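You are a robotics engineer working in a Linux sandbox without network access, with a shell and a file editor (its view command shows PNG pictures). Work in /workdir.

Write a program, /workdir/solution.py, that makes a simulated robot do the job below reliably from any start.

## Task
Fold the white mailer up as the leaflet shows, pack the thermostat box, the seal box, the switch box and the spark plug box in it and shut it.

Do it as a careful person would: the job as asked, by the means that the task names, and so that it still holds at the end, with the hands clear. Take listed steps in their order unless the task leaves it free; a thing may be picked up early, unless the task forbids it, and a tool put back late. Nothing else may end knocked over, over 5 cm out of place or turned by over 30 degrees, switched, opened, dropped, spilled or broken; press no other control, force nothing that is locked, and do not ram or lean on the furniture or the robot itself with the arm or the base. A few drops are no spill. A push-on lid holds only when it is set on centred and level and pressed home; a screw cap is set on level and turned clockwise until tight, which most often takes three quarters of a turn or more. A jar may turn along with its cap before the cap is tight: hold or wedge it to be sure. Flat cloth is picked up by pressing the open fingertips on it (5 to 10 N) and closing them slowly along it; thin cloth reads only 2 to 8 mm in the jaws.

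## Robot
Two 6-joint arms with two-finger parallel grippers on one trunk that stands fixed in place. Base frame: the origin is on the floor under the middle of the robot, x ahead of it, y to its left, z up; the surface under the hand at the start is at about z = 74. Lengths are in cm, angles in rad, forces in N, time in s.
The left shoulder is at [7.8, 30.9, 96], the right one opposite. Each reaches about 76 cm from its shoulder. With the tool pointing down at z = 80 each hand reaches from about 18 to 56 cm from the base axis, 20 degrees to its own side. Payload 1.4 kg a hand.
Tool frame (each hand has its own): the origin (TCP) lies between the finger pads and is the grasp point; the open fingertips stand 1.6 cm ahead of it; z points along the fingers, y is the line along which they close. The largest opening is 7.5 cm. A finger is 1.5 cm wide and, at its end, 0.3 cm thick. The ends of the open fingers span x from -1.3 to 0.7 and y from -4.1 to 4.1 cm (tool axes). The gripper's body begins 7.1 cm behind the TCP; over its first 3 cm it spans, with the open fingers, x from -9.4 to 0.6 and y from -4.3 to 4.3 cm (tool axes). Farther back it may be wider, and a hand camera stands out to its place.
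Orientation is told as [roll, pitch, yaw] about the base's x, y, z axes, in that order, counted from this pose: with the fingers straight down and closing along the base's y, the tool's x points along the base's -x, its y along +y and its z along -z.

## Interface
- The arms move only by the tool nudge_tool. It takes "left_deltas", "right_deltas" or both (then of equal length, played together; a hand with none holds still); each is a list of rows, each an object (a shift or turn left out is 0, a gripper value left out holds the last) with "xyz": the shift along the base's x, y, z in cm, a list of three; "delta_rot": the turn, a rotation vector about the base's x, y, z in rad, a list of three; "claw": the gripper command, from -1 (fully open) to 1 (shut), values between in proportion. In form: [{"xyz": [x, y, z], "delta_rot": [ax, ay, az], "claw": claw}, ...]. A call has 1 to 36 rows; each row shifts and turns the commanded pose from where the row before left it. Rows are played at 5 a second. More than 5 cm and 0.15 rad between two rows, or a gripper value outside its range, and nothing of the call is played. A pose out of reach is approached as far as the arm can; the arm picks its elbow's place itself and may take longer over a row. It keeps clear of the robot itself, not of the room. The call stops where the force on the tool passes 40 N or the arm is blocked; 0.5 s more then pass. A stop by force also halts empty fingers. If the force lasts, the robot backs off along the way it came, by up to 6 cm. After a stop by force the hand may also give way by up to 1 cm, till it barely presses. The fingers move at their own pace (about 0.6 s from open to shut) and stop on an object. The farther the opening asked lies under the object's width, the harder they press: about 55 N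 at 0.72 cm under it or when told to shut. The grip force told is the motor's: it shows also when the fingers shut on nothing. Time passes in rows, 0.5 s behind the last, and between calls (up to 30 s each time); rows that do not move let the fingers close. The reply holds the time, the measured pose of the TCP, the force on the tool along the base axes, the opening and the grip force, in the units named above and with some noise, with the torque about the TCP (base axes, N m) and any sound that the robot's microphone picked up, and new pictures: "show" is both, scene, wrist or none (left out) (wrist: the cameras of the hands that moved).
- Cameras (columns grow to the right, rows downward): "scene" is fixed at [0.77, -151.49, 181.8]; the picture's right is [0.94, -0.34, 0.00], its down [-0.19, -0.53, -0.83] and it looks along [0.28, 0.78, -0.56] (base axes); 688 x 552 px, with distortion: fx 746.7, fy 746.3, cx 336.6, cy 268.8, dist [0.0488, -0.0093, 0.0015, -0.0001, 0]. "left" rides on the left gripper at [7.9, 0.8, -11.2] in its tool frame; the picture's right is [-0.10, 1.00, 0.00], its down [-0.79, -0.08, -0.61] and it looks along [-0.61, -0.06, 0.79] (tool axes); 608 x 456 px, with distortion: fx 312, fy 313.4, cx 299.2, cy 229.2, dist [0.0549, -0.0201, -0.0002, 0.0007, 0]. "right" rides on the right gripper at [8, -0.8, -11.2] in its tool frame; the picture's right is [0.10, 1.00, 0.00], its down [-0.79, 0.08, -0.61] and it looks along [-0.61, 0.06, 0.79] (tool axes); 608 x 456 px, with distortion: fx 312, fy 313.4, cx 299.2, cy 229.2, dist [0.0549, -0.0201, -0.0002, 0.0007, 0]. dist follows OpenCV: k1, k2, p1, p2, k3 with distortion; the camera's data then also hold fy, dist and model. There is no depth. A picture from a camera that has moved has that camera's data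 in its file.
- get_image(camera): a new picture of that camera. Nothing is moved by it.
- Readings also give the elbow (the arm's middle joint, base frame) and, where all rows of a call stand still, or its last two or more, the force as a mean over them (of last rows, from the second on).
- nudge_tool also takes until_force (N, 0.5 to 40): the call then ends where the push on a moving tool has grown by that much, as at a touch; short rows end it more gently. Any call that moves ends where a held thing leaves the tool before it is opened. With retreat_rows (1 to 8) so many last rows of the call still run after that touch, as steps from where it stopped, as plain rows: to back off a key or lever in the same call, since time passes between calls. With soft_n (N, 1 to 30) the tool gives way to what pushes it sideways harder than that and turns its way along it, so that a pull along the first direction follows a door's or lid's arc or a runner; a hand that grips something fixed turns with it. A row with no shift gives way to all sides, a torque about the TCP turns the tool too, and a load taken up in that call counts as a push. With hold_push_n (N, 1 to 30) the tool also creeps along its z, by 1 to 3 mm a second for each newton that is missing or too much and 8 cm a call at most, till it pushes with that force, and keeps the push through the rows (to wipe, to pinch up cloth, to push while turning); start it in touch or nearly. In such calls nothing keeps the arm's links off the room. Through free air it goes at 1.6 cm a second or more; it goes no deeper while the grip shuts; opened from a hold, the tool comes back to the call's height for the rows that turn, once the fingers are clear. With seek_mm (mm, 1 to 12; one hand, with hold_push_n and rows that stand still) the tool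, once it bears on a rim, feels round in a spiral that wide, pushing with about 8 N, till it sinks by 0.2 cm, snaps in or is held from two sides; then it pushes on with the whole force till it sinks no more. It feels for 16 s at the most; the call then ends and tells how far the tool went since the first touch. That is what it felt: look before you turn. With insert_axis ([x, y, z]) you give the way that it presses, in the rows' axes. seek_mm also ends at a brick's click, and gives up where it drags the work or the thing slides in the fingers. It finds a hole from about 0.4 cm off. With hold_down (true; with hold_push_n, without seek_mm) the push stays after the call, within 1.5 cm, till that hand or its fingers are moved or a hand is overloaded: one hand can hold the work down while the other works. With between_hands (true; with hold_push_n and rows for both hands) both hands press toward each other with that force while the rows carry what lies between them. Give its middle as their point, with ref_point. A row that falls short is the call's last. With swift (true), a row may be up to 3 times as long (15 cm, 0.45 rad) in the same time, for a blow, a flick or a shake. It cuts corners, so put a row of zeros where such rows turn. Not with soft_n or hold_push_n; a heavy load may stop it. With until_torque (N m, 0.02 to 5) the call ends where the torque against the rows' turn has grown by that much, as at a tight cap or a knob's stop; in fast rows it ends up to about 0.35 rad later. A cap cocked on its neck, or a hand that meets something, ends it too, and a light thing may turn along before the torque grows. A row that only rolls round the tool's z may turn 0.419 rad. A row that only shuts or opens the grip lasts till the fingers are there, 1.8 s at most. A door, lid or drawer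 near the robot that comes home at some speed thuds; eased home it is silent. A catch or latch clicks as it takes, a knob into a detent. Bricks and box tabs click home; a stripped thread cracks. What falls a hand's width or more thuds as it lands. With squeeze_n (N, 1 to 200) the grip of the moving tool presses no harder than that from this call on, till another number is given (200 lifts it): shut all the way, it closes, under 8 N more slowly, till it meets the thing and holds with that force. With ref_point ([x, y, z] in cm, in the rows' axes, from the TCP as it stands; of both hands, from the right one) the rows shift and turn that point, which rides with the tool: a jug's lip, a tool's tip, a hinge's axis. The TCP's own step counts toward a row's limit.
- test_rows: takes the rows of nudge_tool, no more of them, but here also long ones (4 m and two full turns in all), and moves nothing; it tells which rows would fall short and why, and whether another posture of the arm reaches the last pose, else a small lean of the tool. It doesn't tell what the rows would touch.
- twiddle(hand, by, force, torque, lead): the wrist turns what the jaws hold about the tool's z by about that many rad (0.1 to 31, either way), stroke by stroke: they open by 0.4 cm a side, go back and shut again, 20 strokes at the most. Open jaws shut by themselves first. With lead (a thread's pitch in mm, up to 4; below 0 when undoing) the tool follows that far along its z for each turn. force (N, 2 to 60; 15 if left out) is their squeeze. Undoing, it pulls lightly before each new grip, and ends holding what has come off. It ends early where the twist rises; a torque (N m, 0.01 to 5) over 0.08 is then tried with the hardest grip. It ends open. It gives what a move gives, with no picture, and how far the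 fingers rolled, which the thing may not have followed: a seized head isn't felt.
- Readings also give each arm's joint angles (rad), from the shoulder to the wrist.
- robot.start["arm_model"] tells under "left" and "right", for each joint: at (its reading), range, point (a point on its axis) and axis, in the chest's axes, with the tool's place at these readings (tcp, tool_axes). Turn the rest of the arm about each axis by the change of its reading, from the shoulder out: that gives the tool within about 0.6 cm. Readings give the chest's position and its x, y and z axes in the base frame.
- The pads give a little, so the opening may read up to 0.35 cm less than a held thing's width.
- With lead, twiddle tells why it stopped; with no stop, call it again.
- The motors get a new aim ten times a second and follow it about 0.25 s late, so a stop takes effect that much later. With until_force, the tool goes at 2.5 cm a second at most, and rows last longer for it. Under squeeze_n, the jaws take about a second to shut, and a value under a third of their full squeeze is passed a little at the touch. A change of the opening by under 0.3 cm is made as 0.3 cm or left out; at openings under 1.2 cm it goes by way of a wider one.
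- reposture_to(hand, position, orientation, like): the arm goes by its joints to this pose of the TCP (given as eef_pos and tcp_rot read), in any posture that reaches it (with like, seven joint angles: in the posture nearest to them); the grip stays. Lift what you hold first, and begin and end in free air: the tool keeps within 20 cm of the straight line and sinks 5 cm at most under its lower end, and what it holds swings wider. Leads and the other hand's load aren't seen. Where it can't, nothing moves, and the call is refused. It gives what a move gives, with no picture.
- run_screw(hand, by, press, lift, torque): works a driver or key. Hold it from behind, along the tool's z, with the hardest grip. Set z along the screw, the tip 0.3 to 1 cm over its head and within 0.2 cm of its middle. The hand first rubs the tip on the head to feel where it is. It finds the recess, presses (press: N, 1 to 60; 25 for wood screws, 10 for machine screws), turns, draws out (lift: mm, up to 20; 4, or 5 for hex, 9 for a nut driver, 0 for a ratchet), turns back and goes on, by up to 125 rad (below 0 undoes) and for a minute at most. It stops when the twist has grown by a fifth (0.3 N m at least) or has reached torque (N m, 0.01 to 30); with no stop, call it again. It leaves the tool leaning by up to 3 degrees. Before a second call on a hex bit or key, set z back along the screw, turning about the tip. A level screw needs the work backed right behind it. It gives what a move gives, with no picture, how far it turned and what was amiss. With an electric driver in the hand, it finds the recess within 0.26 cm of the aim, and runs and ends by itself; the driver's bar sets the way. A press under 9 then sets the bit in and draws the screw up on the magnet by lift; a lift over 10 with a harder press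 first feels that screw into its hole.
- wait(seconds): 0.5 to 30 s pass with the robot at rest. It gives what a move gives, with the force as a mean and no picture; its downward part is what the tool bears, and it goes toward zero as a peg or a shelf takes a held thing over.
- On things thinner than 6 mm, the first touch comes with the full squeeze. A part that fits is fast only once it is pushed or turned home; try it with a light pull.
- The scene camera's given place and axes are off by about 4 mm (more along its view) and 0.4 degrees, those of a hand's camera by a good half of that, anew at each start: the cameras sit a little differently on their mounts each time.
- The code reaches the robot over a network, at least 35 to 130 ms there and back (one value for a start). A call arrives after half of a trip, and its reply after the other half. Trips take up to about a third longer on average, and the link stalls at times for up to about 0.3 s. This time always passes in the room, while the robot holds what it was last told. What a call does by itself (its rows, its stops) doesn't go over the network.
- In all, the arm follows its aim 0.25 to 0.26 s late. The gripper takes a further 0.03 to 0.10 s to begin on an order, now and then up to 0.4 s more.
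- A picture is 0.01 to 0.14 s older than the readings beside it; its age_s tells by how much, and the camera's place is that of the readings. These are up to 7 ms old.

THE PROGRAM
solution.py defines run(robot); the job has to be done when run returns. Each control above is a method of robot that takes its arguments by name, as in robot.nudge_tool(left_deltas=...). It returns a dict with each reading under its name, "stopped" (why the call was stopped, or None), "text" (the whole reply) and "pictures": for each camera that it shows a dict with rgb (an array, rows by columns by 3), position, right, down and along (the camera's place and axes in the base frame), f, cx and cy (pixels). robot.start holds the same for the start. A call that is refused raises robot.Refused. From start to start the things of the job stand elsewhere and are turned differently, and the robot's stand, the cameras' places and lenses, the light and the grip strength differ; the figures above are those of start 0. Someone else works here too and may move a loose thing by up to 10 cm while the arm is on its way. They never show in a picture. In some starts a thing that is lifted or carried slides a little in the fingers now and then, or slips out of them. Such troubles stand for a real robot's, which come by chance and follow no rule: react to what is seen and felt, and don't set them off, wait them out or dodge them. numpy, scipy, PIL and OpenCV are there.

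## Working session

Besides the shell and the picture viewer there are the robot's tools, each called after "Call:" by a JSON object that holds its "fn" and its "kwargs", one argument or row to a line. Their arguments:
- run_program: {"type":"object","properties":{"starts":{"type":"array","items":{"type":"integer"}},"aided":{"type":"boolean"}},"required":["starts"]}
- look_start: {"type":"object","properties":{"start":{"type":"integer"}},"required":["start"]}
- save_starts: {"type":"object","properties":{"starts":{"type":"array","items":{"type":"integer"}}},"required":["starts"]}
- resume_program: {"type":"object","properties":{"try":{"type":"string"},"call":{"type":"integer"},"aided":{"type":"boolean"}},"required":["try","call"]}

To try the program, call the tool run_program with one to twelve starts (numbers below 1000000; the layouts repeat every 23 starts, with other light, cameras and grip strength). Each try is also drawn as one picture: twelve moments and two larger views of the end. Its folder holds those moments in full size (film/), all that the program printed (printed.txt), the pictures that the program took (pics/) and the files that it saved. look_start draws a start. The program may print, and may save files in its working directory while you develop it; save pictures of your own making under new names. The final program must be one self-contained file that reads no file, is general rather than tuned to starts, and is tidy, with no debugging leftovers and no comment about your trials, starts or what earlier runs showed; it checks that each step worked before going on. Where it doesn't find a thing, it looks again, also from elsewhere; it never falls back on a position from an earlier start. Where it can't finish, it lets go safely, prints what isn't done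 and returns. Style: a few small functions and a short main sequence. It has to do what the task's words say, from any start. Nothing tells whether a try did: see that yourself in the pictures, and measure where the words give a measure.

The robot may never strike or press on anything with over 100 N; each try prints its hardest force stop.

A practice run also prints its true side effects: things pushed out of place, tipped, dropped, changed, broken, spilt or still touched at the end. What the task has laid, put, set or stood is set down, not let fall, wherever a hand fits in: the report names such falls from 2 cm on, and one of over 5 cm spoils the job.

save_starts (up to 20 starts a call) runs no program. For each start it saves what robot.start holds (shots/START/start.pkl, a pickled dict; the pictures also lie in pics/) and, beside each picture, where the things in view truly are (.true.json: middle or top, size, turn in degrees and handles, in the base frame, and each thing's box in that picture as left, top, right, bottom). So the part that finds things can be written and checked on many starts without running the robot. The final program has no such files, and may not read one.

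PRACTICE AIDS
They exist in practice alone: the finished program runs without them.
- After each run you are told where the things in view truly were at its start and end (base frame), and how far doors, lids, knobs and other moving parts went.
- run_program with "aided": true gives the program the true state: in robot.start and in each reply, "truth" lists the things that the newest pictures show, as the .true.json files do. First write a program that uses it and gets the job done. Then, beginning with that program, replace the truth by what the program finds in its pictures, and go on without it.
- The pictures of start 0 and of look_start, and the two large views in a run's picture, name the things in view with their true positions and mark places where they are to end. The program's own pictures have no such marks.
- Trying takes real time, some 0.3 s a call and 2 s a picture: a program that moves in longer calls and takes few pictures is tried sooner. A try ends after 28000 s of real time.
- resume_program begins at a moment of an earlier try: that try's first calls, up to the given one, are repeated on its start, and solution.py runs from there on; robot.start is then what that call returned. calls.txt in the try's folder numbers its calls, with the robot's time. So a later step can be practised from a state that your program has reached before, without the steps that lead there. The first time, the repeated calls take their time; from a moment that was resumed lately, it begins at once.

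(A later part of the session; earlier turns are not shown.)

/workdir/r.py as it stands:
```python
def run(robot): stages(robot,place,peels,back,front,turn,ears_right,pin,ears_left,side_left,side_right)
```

Call:
{"fn": "resume_program", "kwargs": {
  "try": "032_start9",
  "call": 149,
  "aided": true
}}

```text
start 9: the program ran to its end; ended at 408 s after 83 calls; force stops 0; side effects: none; picture: runs/036_start9/film.png
truly, at the start (base frame, cm): white mailer middle [39.4, -4.5, 74.1], turned -91.0 degrees; thermostat box middle [35.1, 28.5, 75.3], turned 165.0 degrees; white mailer inside top [39.8, -4.5, 74.3], turned -91.0 degrees; seal box middle [52.8, 32.2, 74.9], turned -61.0 degrees; switch box middle [40.7, -30.8, 75.3], turned 60.0 degrees; spark plug box middle [45.7, -41.7, 75.1], turned 151.0 degrees; white mailer right front ear middle [31.3, -15.0, 74.1], turned to -0.0 degrees (shut 90.0, open 0.0); white mailer front wall middle [31.4, -4.3, 74.1], turned to 0.0 degrees (shut 90.0, open 0.0); white mailer right outer wall middle [39.2, -16.2, 74.1], turned to -0.0 degrees (shut 90.0, open 0.0); white mailer right wall top middle [39.1, -19.4, 74.1], turned to -0.0 degrees (shut 90.0, open 0.0); white mailer right inner wall middle [39.0, -22.6, 74.1], turned to -0.0 degrees (shut 90.0, open 0.0); white mailer right back ear middle [47.1, -15.4, 74.1], turned to 0.0 degrees (shut 90.0, open 0.0); white mailer back wall middle [47.5, -4.7, 74.1], turned to -0.0 degrees (shut 90.0, open 0.0); white mailer left front ear middle [31.8, 6.5, 74.1], turned to -0.0 degrees (shut 90.0, open 0.0); white mailer left outer wall middle [39.7, 7.3, 74.1], turned to -0.0 degrees (shut 90.0, open 0.0); white mailer left wall top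 middle [39.8, 10.5, 74.1], turned to -0.0 degrees (shut 90.0, open 0.0)
truly, at the end (base frame, cm): white mailer middle [28.6, 9.3, 79.2], turned -105.0 degrees; thermostat box middle [33.0, 45.2, 75.3], turned 165.0 degrees; seal box middle [52.8, 32.2, 74.9], turned -61.0 degrees; switch box middle [32.9, -43.9, 75.3], turned 60.0 degrees; spark plug box middle [45.7, -41.7, 75.1], turned 151.0 degrees; white mailer left front ear middle [33.0, 17.0, 83.1], turned to 86.9 degrees (shut 90.0, open 0.0); white mailer left inner wall middle [36.9, 17.1, 80.5], turned to 71.4 degrees (shut 90.0, open 0.0); white mailer left wall top middle [36.4, 20.0, 80.2], turned to 37.4 degrees (shut 90.0, open 0.0); white mailer left outer wall middle [33.5, 19.0, 79.7], turned to 52.6 degrees (shut 90.0, open 0.0); white mailer front wall middle [30.1, 8.9, 85.3], turned to 80.7 degrees (shut 90.0, open 0.0); white mailer left back ear middle [34.5, 16.8, 76.4], turned to 83.6 degrees (shut 90.0, open 0.0); white mailer left lid wing middle [42.6, 15.7, 74.2], turned to 0.1 degrees (shut 90.0, open 0.0); white mailer back wall middle [32.4, 8.3, 74.2], turned to 77.9 degrees (shut 90.0, open 0.0); white mailer lid middle [40.1, 6.2, 74.2], turned to -0.6 degrees (shut 90.0, open 0.0); white mailer right wall top middle [29.9, -4.1, 80.2], turned to 35.9 degrees (shut 90.0, open 0.0); white mailer right inner wall middle [32.0, -2.1, 80.6], turned to 66.2 degrees (shut 90.0, open 0.0)
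truly, parts that move: white mailer right front ear turns from 90 (shut) to 0 (open) degrees: -0 at the start, -20.8 to 154.4 on the way, 87.5 at the end; white mailer front wall turns from 90 (shut) to 0 (open) degrees: 0 at the start, 0 to 143.9 on the way, 80.7 at the end; white mailer right outer wall turns from 90 (shut) to 0 (open) degrees: -0 at the start, -0 to 90.5 on the way, 51.5 at the end; white mailer right wall top turns from 90 (shut) to 0 (open) degrees: -0 at the start, -0 to 65.1 on the way, 35.9 at the end; white mailer right inner wall turns from 90 (shut) to 0 (open) degrees: -0 at the start, -0 to 115.2 on the way, 66.2 at the end; white mailer right back ear turns from 90 (shut) to 0 (open) degrees: 0 at the start, -1.5 to 145.8 on the way, 89.3 at the end; white mailer back wall turns from 90 (shut) to 0 (open) degrees: -0 at the start, -0 to 91.3 on the way, 77.9 at the end; white mailer left front ear turns from 90 (shut) to 0 (open) degrees: -0 at the start, -20.8 to 150.6 on the way, 86.9 at the end
```

```bash
cd /workdir && ./v1 pin | grep -v " goal "
```

```text
# pin
light 0.29 tip [8.49 2.27 2.82] err [0.13 0.08 -0.21] F [1.4 -3.4 0.7] op 0.29 [40.2, -0.3] yaw -90.0 B=66 F=90 Lfe=-7 Rbe=91 Rfe=83
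drag 0.29 tip [8.28 2.7 2.39] err [-0.17 0.58 1.37] F [1.4 -5.6 11.7] op 0.29 [40.8, -0.1] yaw -89.0 B=70 
light 0.29 tip [8.75 1.37 1.53] err [0.13 -0.01 -0.07] F [-1. 1.1 -1.] op 0.29 Rbe=84 
drag 0.29 tip [8.26 1.43 1.49] err [-0.22 0.33 1.04] F [1. -2.6 8.1] op 0.29 Rbe=91 Rfe=91
pinned 0.22 tip [8.46 1.04 0.38] err [0.02 -0.25 -0.08] F [1.3 -5.1 20.4] op 0.22 [40.7, 0.0] yaw -89.0 B=79 
look B=79 F=90 Lfe=-7 Rbe=90 Rfe=90
CHECKPOINT pin 164
# ears_left
held 
back Lfe=87 
held 
back Lbe=86 Lfe=85 
look B=79 F=90 Lbe=86 Rbe=90 Rfe=90
CHECKPOINT ears_left 188
# side_left
lifted tip [-8.65 1.39 0.85] err [-0.04 0.12 0.12] F [2.57 1.95 0.2] op 0.22 [41.4, -0.1, 75.2] yaw -89.0 tilt 7 Ro=7
under [41.4, -0.2, 75.2] yaw -89.0 tilt 7 
down tip [-8.55 1.19 0.39] err [0.06 -0.23 -0.1] F [-1.53 -4.23 21.6] op 0.23 [41.4, 0.1] yaw -87.0 Li=7 Lo=15 
up 3.37 tip [1.24 0.35 7.68] err [-0.31 0. 0.51] F [1.06 2.76 -0.8] op 3.37 Lbe=90 Li=5 Lo=90 
top 3.37 tip [-0.18 0.35 6.88] err [-0.04 0. 0.13] F [2.26 -2.99 3.6] op 3.37 [41.5, 0.1] yaw -87.0 Li=12 
top 3.38 tip [-0.58 0.29 5.43] err [-0.07 0.08 0.25] F [1.81 -2.01 4.6] op 3.38 Li=45 
down 3.10 tip [-0.62 0.27 3.99] err [0.05 0.14 0.02] F [-0.04 -1.2 4.1] op 3.10 Li=66 Lo=88 
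down 2.54 tip [-0.96 0.17 3.17] err [-0.2 0.12 0.27] F [1.68 -3.42 3.6] op 2.54 Li=80 
down 1.78 tip [-0.68 0.28 2.89] err [-0.05 0.27 0.52] F [3.17 -3.14 5.7] op 1.78 Li=95 
down 1.39 tip [-0.48 0.34 2.49] err [-0.03 0.35 0.49] F [3. -3.65 6.9] op 1.39 Li=106 Lo=90 
down 1.03 tip [-0.34 0.33 2.06] err [0.09 0.36 0.57] F [0.25 -0.99 11.9] op 1.03 Li=113 
pinch 0.86 tip [-0.32 0.3 1.93] err [0.1 0.33 0.44] F [1.22 -0.34 12.5] op 0.86 Li=118 
wiggle 0.86 tip [-0.04 -0.02 1.63] err [0.34 0.03 0.21] F [-1.15 0.94 18.1] op 0.86 Li=119 
wiggle 0.86 tip [-0.36 0.41 1.98] err [0.07 0.5 0.5] F [-0.89 -0.25 0.1] op 0.86 Li=120 
look F=90 Lbe=90 Li=120 Lo=90 Lt=60 Rbe=90 Rfe=90
CHECKPOINT side_left 204
# side_right
open [41.8, 0.2] yaw -87.0 Li=120 Lt=59 Rbe=83 Rfe=88
away [41.7, 0.2] yaw -87.0 Li=120 Lt=59 
look B=79 F=90 Lbe=90 Li=120 Lo=90 Rfe=88
lifted tip [-8.57 -0.52 2.2] err [0.11 0.47 0.66] F [0.97 1.25 1.1] op 0.83 [41.8, 0.1, 75.2] yaw -88.0 tilt 7 Li=120 
under [41.8, 0.0, 75.3] yaw -88.0 tilt 7 Li=120 
down tip [-8.3 -0.43 1.91] err [0.33 0.4 0.6] F [-2.78 -3.46 19.6] op 0.83 [42.2, -0.2] yaw -88.0 tilt 1 Li=120 Ri=6 Ro=12 Rt=7
up 3.35 tip [1.36 0.02 7.34] err [-0.22 -0.34 0.18] F [1.12 3.36 -0.9] op 3.35 [42.2, -0.2] yaw -88.0 Li=120 Rbe=90 Rfe=90 Ri=4 Ro=90 Rt=6
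top 3.35 tip [0.04 0.06 6.44] err [0.17 -0.27 -0.23] F [3.99 -3.24 4.1] op 3.35 Li=120 Ri=10 Rt=56
top 3.37 tip [-0.35 0.23 5.59] err [0.16 0.01 0.41] F [2.3 -2.98 7.2] op 3.37 Li=119 Ri=45 Rt=65
down 3.10 tip [-0.64 -0.1 3.48] err [-0. -0.18 -0.47] F [0.64 -1.72 3.8] op 3.10 Li=119 Ri=89 Rt=63
down 2.52 tip [-1.02 -0.09 2.79] err [-0.23 -0.19 -0.14] F [2.41 -2.59 2.1] op 2.52 Li=119 Ri=93 Ro=88 Rt=64
down 1.67 tip [-0.7 0.06 2.29] err [-0.07 0.04 -0.08] F [1.48 -3.35 3.4] op 1.67 [42.2, -0.2] yaw -87.0 Li=119 Ri=104 Rt=65
down 1.13 tip [-0.48 -0.02 1.68] err [-0.03 -0.02 -0.32] F [2.05 -1.47 1.9] op 1.13 Li=119 Ri=113 Ro=90 Rt=65
down 0.90 tip [-0.35 -0.15 1.52] err [0.11 -0.16 0.01] F [1.07 -0.74 9.7] op 0.90 Li=119 Ri=115 Rt=65
pinch 0.90 tip [-0.35 -0.15 1.52] err [0.11 -0.16 0.01] F [1.41 0.25 10.1] op 0.90 Li=119 Ri=115 Rt=65
wiggle 0.92 tip [-0.16 -0.43 1.13] err [0.23 -0.37 -0.38] F [-2.52 2.39 14.3] op 0.92 [42.2, -0.2] yaw -88.0 Li=119 Ri=115 Rt=65
wiggle 0.88 tip [-0.32 -0. 1.43] err [0.08 0.06 -0.03] F [-0.41 -0.19 -0.6] op 0.88 [42.2, -0.2] yaw -87.0 Li=119 Ri=115 Rt=65
look F=90 Lbe=90 Li=119 Lo=90 Rbe=90 Rfe=90 Ri=115 Ro=90 Rt=65
open [42.3, -0.2] yaw -87.0 Li=119 Ri=109 Rt=58
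away Li=119 Ri=67 Rt=36
open [42.2, 0.7] yaw -89.0 F=85 Li=103 Ri=67 Rt=36
away [28.6, 9.3, 79.2] yaw -105.0 tilt 78 F=81 Lbe=84 Li=72 Lo=53 Rfe=88 Ri=66 Rt=36
look B=78 F=81 Lbe=84 Lfe=87 Li=71 Lo=53 Lt=37 Ri=66 Rt=36
CHECKPOINT side_right 232
```

```bash
cd /workdir && ls && wc -l core.py model.py dev.py moves.py e14.py e15.py e16.py r.py && cat mk v1 lg
```

```text
__pycache__
ana1.py
ana2.py
ana3.py
ana4.py
ana5.py
ana6.py
ana7.py
ana8.py
cam.py
cl.py
core.py
core_old.py
core_v2.py
crop.py
dev.py
e1.py
e10.py
e11.py
e12.py
e13.py
e14.py
e15.py
e16.py
e2.py
e3.py
e4.py
e5.py
e6.py
e7.py
e8.py
e9.py
geo.py
kin.py
lg
lib0.py
lib1.py
mk
mock.py
model.py
moves.py
pics
r.py
runs
shape.py
shots
show_truth.py
solution.py
start0
t1.py
v1
vis.py
  189 core.py
   27 model.py
   74 dev.py
   94 moves.py
   64 e14.py
   42 e15.py
   55 e16.py
    1 r.py
  546 total
#!/bin/bash
# usage: [CK=runs/x/ck_name.pkl] ./mk files
cat core.py model.py dev.py "$@" > solution.py
if [ -n "$CK" ]; then echo "RESUME='$(base64 -w0 $CK)'" >> solution.py; python3 -c "import pickle;print('call',pickle.load(open('$CK','rb'))['n'])"; fi
python3 -m py_compile solution.py && python3 mock.py ${MS:-9} | grep -E "${MG:-arms|body|table|unreach}|FAIL|time|Error" | uniq | cut -c1-160
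#!/bin/bash
# short log between two stage names
./lg 1 | awk "/# $1/{p=1} /# ${2:-zzz}/{p=0} p" | sed 's/ t=[0-9]* / /' | python3 -c "
import sys,re
last={};lp=''
for l in sys.stdin:
    l=l.rstrip()
    m=re.search(r'\[[-0-9., ]*\] yaw \S+( tilt \d+)?',l)
    if m:
        if m.group(0)==lp: l=l.replace(lp,'')
        lp=m.group(0)
    for k,v in re.findall(r'(\w+)=(-?\d+)',l):
        if k in last and k[-1] not in 'ti' and abs(last[k]-int(v))<2 and not l.startswith('look'): l=re.sub(r'\b%s=%s\b'%(k,v),'',l)
        else: last[k]=int(v)
    print(re.sub(' +',' ',l)[:170])
"
#!/bin/bash
for d in $(ls -d runs/* | tail -${1:-1}); do echo == $d; cat $d/log.txt | sed 's/tilt 0//;s/, 74\.[12]//;s/  */ /g;s/\[ /[/g;s/ \]/]/g' | grep -E "${2:-.}"; done
```

```bash
cd /workdir && cat core.py
```

```text
import numpy as np, cv2, pickle, time, re
from scipy.spatial.transform import Rotation as Rot
np.set_printoptions(precision=2,suppress=True,linewidth=200)
D=np.pi/180
R0=np.diag([-1.,1,-1])
JOINTS=[0,1,3,4,5,6]
KP=np.array([80,80,80,10,10,10.])
TIP=np.array([.15,0,1.6])
TABLE=74.
def rod(a,t):
    K=np.array([[0,-a[2],a[1]],[a[2],0,-a[0]],[-a[1],a[0],0]])
    return np.eye(3)+np.sin(t)*K+(1-np.cos(t))*K@K
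def frame(p,R=np.eye(3)):
    T=np.eye(4);T[:3,:3]=R;T[:3,3]=p;return T
def expR(v): return cv2.Rodrigues(np.asarray(v,float))[0]
def logR(R): return Rot.from_matrix(R).as_rotvec()
def se3(v): return frame(v[:3],expR(v[3:]))
def inv(T): return frame(-T[:3,:3].T@T[:3,3],T[:3,:3].T)
def tf(T,P): return np.asarray(P,float)@T[:3,:3].T+T[:3,3]
def Rx(a): return rod((1,0,0),a*D)
def Ry(a): return rod((0,1,0),a*D)
def Rz(a): return rod((0,0,1),a*D)
def planar(x,y,yaw,z=TABLE): return frame([x,y,z],Rz(yaw))
def aim(heading,lean,spin=0): return Rz(heading)@Ry(-lean)@Rz(spin)@R0
def rpy2R(r): return Rot.from_euler('xyz',r).as_matrix()@R0
def R2rpy(R): return Rot.from_matrix(R@R0.T).as_euler('xyz')
def between(A,B,u): return frame(A[:3,3]*(1-u)+B[:3,3]*u,expR(u*logR(B[:3,:3]@A[:3,:3].T))@A[:3,:3])
def gap(A,B): return np.linalg.norm(A[:3,3]-B[:3,3]),np.linalg.norm(logR(B[:3,:3]@A[:3,:3].T))
class Fail(Exception): pass
class Arm:
    def __init__(s,robot,name):
        st=robot if isinstance(robot,dict) else robot.start
        s.robot=robot;s.name=name;m=st['arm_model'][name]
        s.at=np.array(m['at'])[JOINTS];s.rng=np.array(m['range'])[JOINTS]
        C=np.array(st['chest axes']).T;c=np.array(st['chest position'])
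        s.pt=np.array(m['point'])[JOINTS]@C.T+c;s.ax=np.array(m['axis'])[JOINTS]@C.T
        s.ax/=np.linalg.norm(s.ax,axis=1)[:,None]
        s.home=frame(C@np.array(m['tcp'])+c,Rot.from_matrix(C@np.array(m['tool_axes']).T).as_matrix())
        s.x=np.zeros((5,6));s.q=s.at.copy();s.qd=s.q.copy();s.side=np.zeros(6);s.play=np.zeros(6)
        s.cmd=s.home.copy();s.claw=-1.;s.wrench=np.zeros(6);s.load=0.
        s.dead=np.array([[-7,-26,-15,-18,-13,-13],[5,19,16,10,12,11]])/1000
    def chain(s,q):
        R=np.eye(3);t=np.zeros(3);P=np.empty((6,3));A=np.empty((6,3))
        for i in range(6):
            P[i]=R@s.pt[i]+t;A[i]=R@s.ax[i]
            Ri=cv2.Rodrigues(s.ax[i]*(q[i]-s.at[i]))[0]
            t=t+R@(s.pt[i]-Ri@s.pt[i]);R=R@Ri
        return frame(t,R)@s.home,P,A
    def gravity(s,q):
        T,P,A=s.chain(q)
        c=np.array([(P[1]+P[2])/2,(P[2]+P[3])/2,P[3],P[4],P[5],tf(T,[-4,0,-9])])
        m=np.array([1.2,.9,.35,.4,.4,.6])[None]*(np.array([2,3,3,4,5,6])[None]>np.arange(6)[:,None])
        lever=(m@c-m.sum(1)[:,None]*P)/100
        return 9.81*(A[:,1]*lever[:,0]-A[:,0]*lever[:,1])
    def tcp(s,q,x=None,play=None,g=None):
        x=s.x if x is None else x
        dq=(x[0]+x[2]*(s.gravity(q) if g is None else g)+x[3]*(s.play if play is None else play))/1000
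        return se3(x[4]*[.1,.1,.1,.001,.001,.001])@s.chain(q+dq)[0]
    def tip(s,q=None): return s.tcp(s.q if q is None else q)@frame(TIP)
    def jac(s,q):
        T,P,A=s.chain(q);return np.vstack([np.cross(A,tf(T,TIP)-P).T,A.T])
    def ik(s,T,q=None,n=60):
        q=(s.qd if q is None else q).copy();W=np.array([.05,.05,.05,1,1,1])
        for k in range(n):
            C=s.tip(q);e=np.r_[T[:3,3]-C[:3,3],logR(T[:3,:3]@C[:3,:3].T)]*W
            if np.abs(e).max()<2e-4: break
            J=s.jac(q)*W[:,None];dq=J.T@np.linalg.solve(J@J.T+2e-4*np.eye(6),e)
            q=np.clip(q+dq*min(1,.4/np.abs(dq).max()),s.rng[:,0]+.04,s.rng[:,1]-.04)
        return q,np.abs(e).max()<3e-3
    def solve(s,T):
        d=T[:3,3]-s.pt[0]
        for q in [s.qd]+[np.array([-np.arctan2(d[1],d[0]),.5,1.4,1.,1.57,t]) for t in (0,-1.6,1.6)]:
            q,ok=s.ik(T,q,30)
            if ok: return q
    def give(s,n):
        J=s.jac(s.q)[:3];return n@(J/KP/100)@J.T@n
    def read(s,r):
        q=np.array(r[s.name+'_joint angles'])[JOINTS]
        s.play=np.clip(s.play+(q-s.q)/.004,-1,1);s.q=q
        s.opening=r[s.name+'_opening'];s.force=np.array(r[s.name+'_ft_force'])
    def order(s,q,side,wrench):
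        lag=s.dead.mean(0)+side*(s.dead[1]-s.dead[0])/2
        return np.clip(q+lag+s.jac(q).T@wrench/100/KP,s.rng[:,0]+.005,s.rng[:,1]-.005)
def claw_of(w): return float(np.clip(1-w/3.75,-1,1))
class Step:
    """Tip pose and force, given in a frame that may be mirrored; finger picks the pad that stands at p."""
    def __init__(s,B,p,R,F=(0,0,0),w=None,finger=0,ask=None,rows=1,M=(0,0,0),along=(0,0,0)):
        hand=np.sign(np.linalg.det(B[:3,:3]));pad=R@[0,finger*(w or 0)/2,0]
        s.T=B@frame(p-pad,R)@np.diag([1,hand,1,1])
        s.wrench=np.r_[B[:3,:3]@F,hand*B[:3,:3]@(np.cross(pad,F)+M)]
        s.w=w if ask is None else ask;s.rows=rows;s.along=B[:3,:3]@along;s.B=B
WORLD=np.eye(4)
MIRROR=np.diag([-1.,1,1,1])
class Bot:
    def __init__(s,robot):
        s.robot=robot;s.L=Arm(robot,'left');s.R=Arm(robot,'right');s.last=robot.start
        for a in (s.L,s.R): a.read(robot.start)
    def took(s,r):
        s.last=r
        for a in (s.L,s.R): a.read(r)
        return r
    def travel(s,goals,speed=18.,**kw):
        plans={}
        for a,st in goals.items():
            if getattr(a,'lost',0):
                s.took(s.robot.reposture_to(hand=a.name,position=list(a.cmd[:3,3]),orientation=list(R2rpy(a.cmd[:3,:3])),like=s.last[a.name+'_joint angles']));a.lost=False
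            q=a.solve(st.T)
            if q is None: raise Fail('%s out of reach %s'%(a.name,st.T[:3,3]))
            n=int(max(gap(a.tip(a.qd),st.T)[0]/speed/.2,np.abs(q-a.qd).max()/.12))+2
            u=np.linspace(0,1,n+1)[:,None];end=a.claw if st.w is None else claw_of(st.w)
            plans[a]=np.r_[a.qd,a.wrench,a.claw]*(1-u)+np.r_[q,st.wrench,end]*u
        return s.play(plans,**kw)
    def plan(s,a,steps,speed):
        """joint target, wrench and claw, one set per row"""
        T=a.tip(a.qd);q=a.qd;rows=[np.r_[q,a.wrench,a.claw]]
        for st in steps:
            d,t=gap(T,st.T);n=max(st.rows,int(np.ceil(max(d,t*22)/(speed*.2)-1e-6)))
            a0=rows[-1][6:];a1=np.r_[st.wrench+np.r_[a.load*st.along,0,0,0],a0[-1] if st.w is None else claw_of(st.w)]
            for k in range(1,n+1):
                q,ok=a.ik(between(T,st.T,k/n),q)
                if not ok: raise Fail('%s out of reach %s %s'%(a.name,st.T[:3,3],q))
                rows.append(np.r_[q,a0+(a1-a0)*k/n])
            T=st.T
        return np.array(rows)
    def both(s,moves,speed=3.,**kw):
        return s.play({a:s.plan(a,steps,speed) for a,steps in moves.items()},**kw)
    def play(s,plans,rest=1,**kw):
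        n=max(len(P) for P in plans.values())-1;orders={}
        for a,P in plans.items():
            u=np.linspace(0,len(P)-1,n+1);P=np.stack([np.interp(u,np.arange(len(P)),c) for c in P.T],1);Q=P[:,:6];O=[]
            for k in range(1,n+1):
                a.side=np.clip(a.side+np.clip((Q[min(k+1,n)]-Q[k-1])/.0015,-1,1),-1,1)
                O.append((a.order(Q[k],a.side,P[k,6:12]),P[k,12],Q[k]))
            orders[a]=O+[O[-1]]*rest
            a.moved=Q[-1]-Q[max(0,n-4)];a.qd=Q[-1];a.wrench=P[-1,6:12];a.qc,a.claw=O[-1][:2]
        return s.send(orders,**kw)
    def follow(s,moves,load,most,chunk=3,speed=6.,**kw):
        for a in moves: a.load=a.load if load is None else load
        for i in range(0,len(next(iter(moves.values()))),chunk):
            part={a:steps[i:i+chunk] for a,steps in moves.items()};s.both(part,speed,rest=0,**kw)
            for a,steps in part.items():
                st=steps[-1];n=st.along;e=(st.T-a.tip())[:3,3]
                a.load=float(np.clip(a.load+.7*(e@n)/a.give(n),0,most))
                state(s,'  %s %s e %s load %.1f F %s'%(a.name[0],tf(inv(st.B),a.tip()[:3,3]),st.B[:3,:3].T@e,a.load,st.B[:3,:3].T@a.force))
    def move(s,a,*steps,free=False,**kw):
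        r=s.both({a:steps},**kw)
        if free: s.learn(a)
        return r
    def send(s,orders,**kw):
        k=0;n=len(next(iter(orders.values())))
        while k<n:
            rows={a:[] for a in orders};source=[]
            while k<n:
                G={a:a.chain(O[k][0])[0] for a,O in orders.items()}
                m=int(max(max(gap(a.cmd,G[a])[0]/4.8,gap(a.cmd,G[a])[1]/.145) for a in G))+1
                if len(source)+m>36: break
                for a in G:
                    rows[a]+=[{'xyz':list((G[a][:3,3]-a.cmd[:3,3])/m),'delta_rot':list(logR(G[a][:3,:3]@a.cmd[:3,:3].T)/m),'claw':float(orders[a][k][1])}]*m
                    a.cmd=G[a]
                    if MOCK: s.robot.r.ideal.setdefault(a.name,[]).extend([orders[a][k][2] if len(orders[a][k])>2 else a.qd]*m)
                source+=[k]*m;k+=1
            r=s.took(s.robot.nudge_tool(**{a.name+'_deltas':v for a,v in rows.items()},**kw))
            extra=[t for t in r['text'].split('\n') if t and not t.startswith(('left_','right_','chest','clock','left joints','right joints'))]
            if extra: log('  >>',extra)
            if r['stopped'] and 'left the tool' in r['stopped']:
                for a in orders: a.cmd=frame(r[a.name+'_eef_pos'],rpy2R(r[a.name+'_tcp_rot']));a.lost=True
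                k=source[int(re.search(r'row (\d+)',r['stopped']).group(1))-1]
                log('  forces',s.L.force,s.R.force)
            elif r['stopped'] or 'out of reach' in r['text']: raise Fail('short')
        return r
    def learn(s,a):
        e=a.qc-a.q
        for j in range(6):
            if abs(a.moved[j])>.004 and abs(a.side[j])==1:
                k=int(a.side[j]>0);a.dead[k,j]+=.6*(np.clip(e[j],a.dead[k,j]-.01,a.dead[k,j]+.01)-a.dead[k,j])
    def settle(s,a,tol=.0025,n=4):
        goal=a.qd.copy()
        for i in range(n):
            e=goal-a.q;big=np.abs(e)>tol*np.array([.6,.6,1,2,2,4])
            if not big.any(): break
            side=np.where(big,np.sign(e),0);qc=a.order(np.where(big,goal,a.q),side,a.wrench)
            s.send({a:[(qc,a.claw)]*3});a.qc=qc;a.side=side
            for j in np.where(big)[0]: a.dead[int(side[j]>0),j]+=.7*np.clip(goal[j]-a.q[j],-.01,.01)
        return i
    def grip(s,a,w,**kw):
        a.claw=claw_of(w);s.send({a:[(a.qc,a.claw)]*2},**kw)
    def wait(s,t): s.took(s.robot.wait(seconds=t))
    def look(s,cam):
        r=s.robot.get_image(camera=cam);s.truth=r.get('truth');return r['pictures'][cam]
```

```bash
cd /workdir && cat model.py dev.py moves.py
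```

```text
def both_sides(half): return half+[(-x,y) for x,y in half[::-1]]
EAR=[(8.49,5.4),(12.9,5.4),(13.3,5.85),(13.3,9.13),(10.85,10.55),(8.49,10.72)]
# panel: parent, a point of its crease, the heading in which it lies from the crease, outline; all in the flat blank
PANELS={
 'base':(None,(0,0),0,both_sides([(8.83,-5.15),(8.83,5.15)])),
 'F':('base',(0,-5.15),-90,both_sides([(8.49,-10.85),(8.49,-5.15)])),
 'B':('base',(0,5.15),90,both_sides([(8.49,5.15),(8.49,10.95)])),
 'Lid':('B',(0,10.95),90,both_sides([(7.72,10.95),(7.72,20.91)])),
 'T':('Lid',(0,20.91),90,both_sides([(7.35,20.91),(7.35,23.8),(6.66,25.43),(5.03,26.1)]))}
for side,sg in (('R',1),('L',-1)):
    for name,parent,x,shape in (('fe','F',8.49,[(x,-y) for x,y in EAR]),('be','B',8.49,EAR),
        ('o','base',8.83,[(8.83,-5.24),(14.64,-5.24),(14.64,5.24),(8.83,5.24)]),
        ('t',side+'o',14.64,[(14.64,-4.8),(15.32,-4.8),(15.32,4.8),(14.64,4.8)]),
        ('i',side+'t',15.32,[(15.32,-4.8),(20.95,-4.55),(20.95,4.55),(15.32,4.8)]),
        ('w','Lid',7.72,[(7.72,11.2),(8.9,11.42),(10,12.03),(11.1,13.1),(12.7,15.42),(12.7,18.5),(7.72,20.15)])):
        PANELS[side+name]=(parent,(sg*x,0),90-90*sg,[(sg*x,y) for x,y in shape])
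def crease(name,angles,flat=False):
    """Frame on a crease, in the base's frame: x runs out along the unfolded flap, z the way it folds."""
    parent,p,heading,_=PANELS[name]
    return folded(parent,angles)@frame([*p,.15],Rz(heading))
def folded(name,angles):
    """Where the flat blank's points of this panel go."""
    parent,p,heading,_=PANELS[name]
    if parent is None: return np.eye(4)
    return crease(name,angles)@frame([0,0,0],Ry(-angles.get(name,0)))@inv(frame([*p,.15],Rz(heading)))
def solid(name,angles):
    return tf(folded(name,angles),[(x,y,z) for x,y in PANELS[name][3] for z in (0,.3)])
def log(*a):
    if MOCK: return
    with open('log.txt','a') as f: print(*a,file=f)
import os
MOCK=os.path.exists('mock.py')
VAR={708.5:0,624.6:1,734.0:2,718.0:3,674.4:4}
def now(bot,B=None,tag='look'):
    bot.look('scene');state(bot,tag,bot.truth)
    for x in things(bot.truth or []):
        if x['name']=='white mailer': return planar(x['centre'][0],x['centre'][1],x['yaw'])
    return B
X9={'right':np.array([[-6.91,-18.08,4.78,-6.92,-18.07,-18.56],[-0.36,-0.92,0.38,4.36,-2.9,-4.01],[0,0.78,0.86,7.19,1.43,0],[-2.36,-0.63,-0.48,-1.2,-1.14,-1.44],[0]*6]),
'left':np.array([[-1.75,1.02,3.11,-16.45,-7.82,-57.26],[-2.3,-0.28,1.65,0.89,3.43,9.83],[0,0.53,0.9,4.72,1.27,0.05],[-3.69,-1.71,-0.58,-0.94,-2.15,-0.05],[0]*6])}
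SHORT={'front wall':'F','back wall':'B','lid':'Lid','tuck flap':'T','front ear':'fe','back ear':'be','outer wall':'o','wall top':'t','inner wall':'i','lid wing':'w'}
def things(t): return t['things'] if isinstance(t,dict) else t
def state(bot,tag='',t=None):
    t=t or bot.last.get('truth')
    if not t: log(tag);return
    out={};m=''
    for x in things(t):
        n=x['name']
        if n=='white mailer': m='%s yaw %s tilt %s'%(x['centre'],x['yaw'],x['tilt'])
        elif 'now' in x:
            n=n[13:];pre=''
            if n.startswith(('left','right')): pre=n[0].upper();n=n.split(' ',1)[1]
            out[pre+SHORT[n]]=x['now']
    log('%-14s t=%.0f'%(tag,bot.last['clock']),m,' '.join('%s=%.0f'%(k,v) for k,v in sorted(out.items()) if abs(v)>=1))
def err(bot,a,B=np.eye(4)):
    return 'tip %s err %s F %s op %.2f'%((inv(B)@a.tip())[:3,3],B[:3,:3].T@(a.tip()[:3,3]-a.tip(a.qd)[:3,3]),B[:3,:3].T@a.force,a.opening)
def ang(bot,name):
    for x in things(bot.last['truth']):
        if x['name']=='white mailer '+name: return x['now']
def pose(bot):
    for x in things(bot.last['truth']):
        if x['name']=='white mailer': return planar(x['centre'][0],x['centre'][1],x['yaw'])
RESUME=None
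class Counted:
    def __init__(s,robot,n=0): s.r=robot;s.n=n;s.Refused=robot.Refused;s.start=robot.start
    def __getattr__(s,k):
        def f(*a,**kw): s.n+=1;return getattr(s.r,k)(*a,**kw)
        return f
def checkpoint(bot,name,**extra):
    if MOCK: return
    keep=lambda a:{k:v for k,v in a.__dict__.items() if k!='robot'}
    st={k:v for k,v in bot.robot.start.items() if k not in('pictures','truth','text')}
    pickle.dump(dict(L=keep(bot.L),R=keep(bot.R),n=bot.robot.n,start=st,extra=extra,name=name),open('ck_%s.pkl'%name,'wb'));log('CHECKPOINT',name,bot.robot.n)
def setup(robot):
    robot=Counted(robot)
    if RESUME:
        import base64
        ck=pickle.loads(base64.b64decode(RESUME));first=robot.start;robot.start=ck['start'];robot.n=ck['n']
        bot=Bot(robot);bot.L.__dict__.update(ck['L']);bot.R.__dict__.update(ck['R']);bot.at=ck['name'];bot.extra=ck['extra']
        if MOCK: robot.r.restore(bot)
        return bot,bot.L,bot.R
    bot=Bot(robot);bot.at=None;bot.extra={}
    for a in (bot.L,bot.R): a.x=X9[a.name]
    return bot,bot.L,bot.R
def stages(robot,*fs,stop=None):
    bot,L,R=setup(robot);S=bot.extra;go=bot.at is None
    if go: S['v']=VAR.get(robot.start['pictures']['scene']['f'],0)
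    try:
        for f in fs:
            if go: log('#',f.__name__);f(bot,L,R,S);checkpoint(bot,f.__name__,**S)
            go=go or f.__name__==bot.at
    except (Fail,robot.Refused) as e: print('FAIL',e);log('FAIL',e)
def expect(bot,B,angles,skip=()):
    if MOCK: bot.robot.r.mailer={k:tf(B,solid(k,angles)) for k in PANELS if k not in skip and k!='base'} if B is not None else None
def angles_true(bot,A):
    for x in things(bot.truth or []):
        if 'now' in x:
            n=x['name'][13:];pre=''
            if n.startswith(('left','right')): pre=n[0].upper();n=n.split(' ',1)[1]
            A[pre+SHORT[n]]=x['now']
    return A
FLOOR=planar(0,0,0)
HIGH=15.
def V(*a): return np.array(a,float)
def lifted(st,dz,w=None):
    T=st.T.copy();T[2,3]+=dz;return bare(T,st.w if w is None else w)
def bare(T,w=None): return Step(WORLD,T[:3,3],T[:3,:3],ask=w)
def radial(a,p): d=p-a.pt[0];return np.arctan2(d[1],d[0])/D
def rest_step(a):
    sg=1 if a.name=='left' else -1
    return Step(FLOOR,V(36,sg*34,20),aim(0,0))
def rise(bot,arms,z,**kw):
    moves={}
    for a in arms:
        T=a.tip(a.qd);T[2,3]=max(T[2,3],TABLE+z);moves[a]=[bare(T)]
    bot.both(moves,speed=12,rest=0,**kw)
def unload(bot,a):
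    """take the force off"""
    bot.move(a,bare(a.tip(a.qd)),rest=0)
def grasp_pose(a,p,yaw,z):
    """tool pose for a box whose long side points along yaw"""
    for lean in (0,15,25,35,45):
        best=None
        for h in (yaw,yaw+180):
            for spin in (0,180):
                st=Step(FLOOR,V(p[0],p[1],z),aim(h,lean,spin));q=a.solve(st.T)
                if q is not None and a.solve(lifted(st,9).T) is not None and (best is None or abs(q[5])<best[0]): best=(abs(q[5]),h,lean,spin)
        if best: return best[1:]
    raise Fail('box out of reach')
def move_box(bot,a,p,yaw,size,to,N=10):
    h,lean,spin=grasp_pose(a,p,yaw,.6)
    st=Step(FLOOR,V(p[0],p[1],.6),aim(h,lean,spin),w=7.5)
    bot.travel({a:lifted(st,8)})
    bot.move(a,st,speed=7,free=True)
    bot.grip(a,0,squeeze_n=N);log('box grip',a.opening,size,bot.last[a.name+'_grip_force'])
    rise(bot,[a],4.5)
    d=Step(FLOOR,V(to[0],to[1],.55),aim(h,lean,spin))
    bot.move(a,lifted(d,4),speed=15,rest=0)
    bot.move(a,d,speed=6)
    bot.grip(a,7.5,squeeze_n=200)
    rise(bot,[a],10)
def drag(bot,B0,B1,P=14,mu=.42):
    """slide the blank from pose B0 to B1 under the shut fingertips of both hands"""
    side=between(B0,B1,.5)[:3,:3].T@V(0,1,0)
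    def spot(d): return d*min(13.5,11.5/max(abs(d[0]),.01) if abs(d[1])>.25 else 99,9.3/max(-d[1],.01))+V(0,0,.3)
    spots={bot.L:spot(side),bot.R:spot(-side)}
    def at(a,u,z=0,press=0,go=0):
        p=tf(between(B0,B1,u),spots[a]);d=np.linalg.norm((p-a.pt[0])[:2])
        v=tf(between(B0,B1,u+.01),spots[a])-p;v/=np.linalg.norm(v)+1e-9
        h=radial(a,p);lean=np.clip((d-36)*1.3,5,40)
        return Step(WORLD,p+V(0,0,z),aim(h,lean,-h),V(0,0,-press),w=0,along=go*v)
    bot.travel({a:at(a,0,7) for a in spots})
    for a in spots: a.load=P*mu
    bot.both({a:[at(a,0,1),at(a,0),at(a,0,0,P),at(a,0,0,P,1)] for a in spots},speed=6,rest=0)
    bot.follow({a:[at(a,u,0,P,1) for u in np.linspace(0,1,10)[1:]] for a in spots},P*mu,P*.7,speed=7)
    bot.both({a:[at(a,1),at(a,1,8)] for a in spots},speed=10,rest=0)
def peel(bot,a,B,hinge,heading,length,spin,N=12,P=21,top=45,tilt=0,dwell=2):
    """hinge: local xy on crease; heading: local direction from edge to crease"""
    C=B@frame([*hinge,0],Rz(heading));sg=np.sign(spin)
    inside=7.5-(.75 if length>5.5 else 1.)-length
    def S(rho,w,z=0,press=0,**k):
        return Step(C,V(inside,0,.3+z),Ry(rho-2.3)@Rx(tilt)@aim(0,0,spin),V(0,0,-press),w,-sg,**k)
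    def tell(t):
        T=inv(C)@a.tip();m=np.sign(np.linalg.det(C));state(bot,'%s A %s B %s op %.2f g %.0f'%(t,tf(T,[0,-m*sg*a.opening/2,0]),tf(T,[0,m*sg*a.opening/2,0]),a.opening,bot.last[a.name+'_grip_force']))
    bot.travel({a:S(0,7.5,7)})
    for attempt in range(4):
        C=now(bot,B)@frame([*hinge,0],Rz(heading))
        bot.move(a,S(0,7.5,2.5),S(0,7.5,1.5),speed=6,free=True);bot.settle(a)
        bot.move(a,S(0,7.5),S(0,7.5,0,P,rows=3,M=V(0,-20,0)),speed=2)
        bot.move(a,S(0,inside+length,0,P,M=V(0,-20,0),ask=0),rest=4,squeeze_n=N);tell('shut')
        steps=[]
        for t in np.linspace(0,top,10)[1:]*D:
            v=V(inside+length*np.cos(t),length*np.sin(t));w=np.linalg.norm(v);rho=np.arctan2(v[1],v[0])/D
            steps.append(S(rho,w,0,P,M=V(0,30,0),ask=length-1.2))
        bot.move(a,*steps,speed=8,rest=0);tell(top)
        held=a.opening>length-.8
        if held: bot.wait(dwell)
        bot.move(a,S(rho,7.5,0,P),S(rho,7.5),S(rho,7.5,3),squeeze_n=200,rest=0,speed=8)
        if held or MOCK: return
    raise Fail('peel')
def hold(bot,a,B,p,R,F,w=0,via=8):
    st=Step(B,p,R,w=w)
    bot.travel({a:lifted(st,via)})
    bot.move(a,lifted(st,1),speed=8,rest=0)
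    bot.move(a,st,Step(B,p,R,F,w,rows=3),speed=3)
def let_go(bot,a,z=10):
    T=a.tip(a.qd);U=T.copy();U[2,3]=TABLE+z
    bot.move(a,bare(T),bare(U),speed=12,rest=0)
def arc(C,path):
    """C: origin on the crease, x out along the flat flap, z the way it folds; path rows: angle, radius, tool axes"""
    steps=[]
    for th,r,R in path:
        out=V(np.cos(th*D),0,np.sin(th*D));n=V(-out[2],0,out[0])
        steps.append(Step(C,r*out-.45*n,R,along=n/r))
    return steps
```

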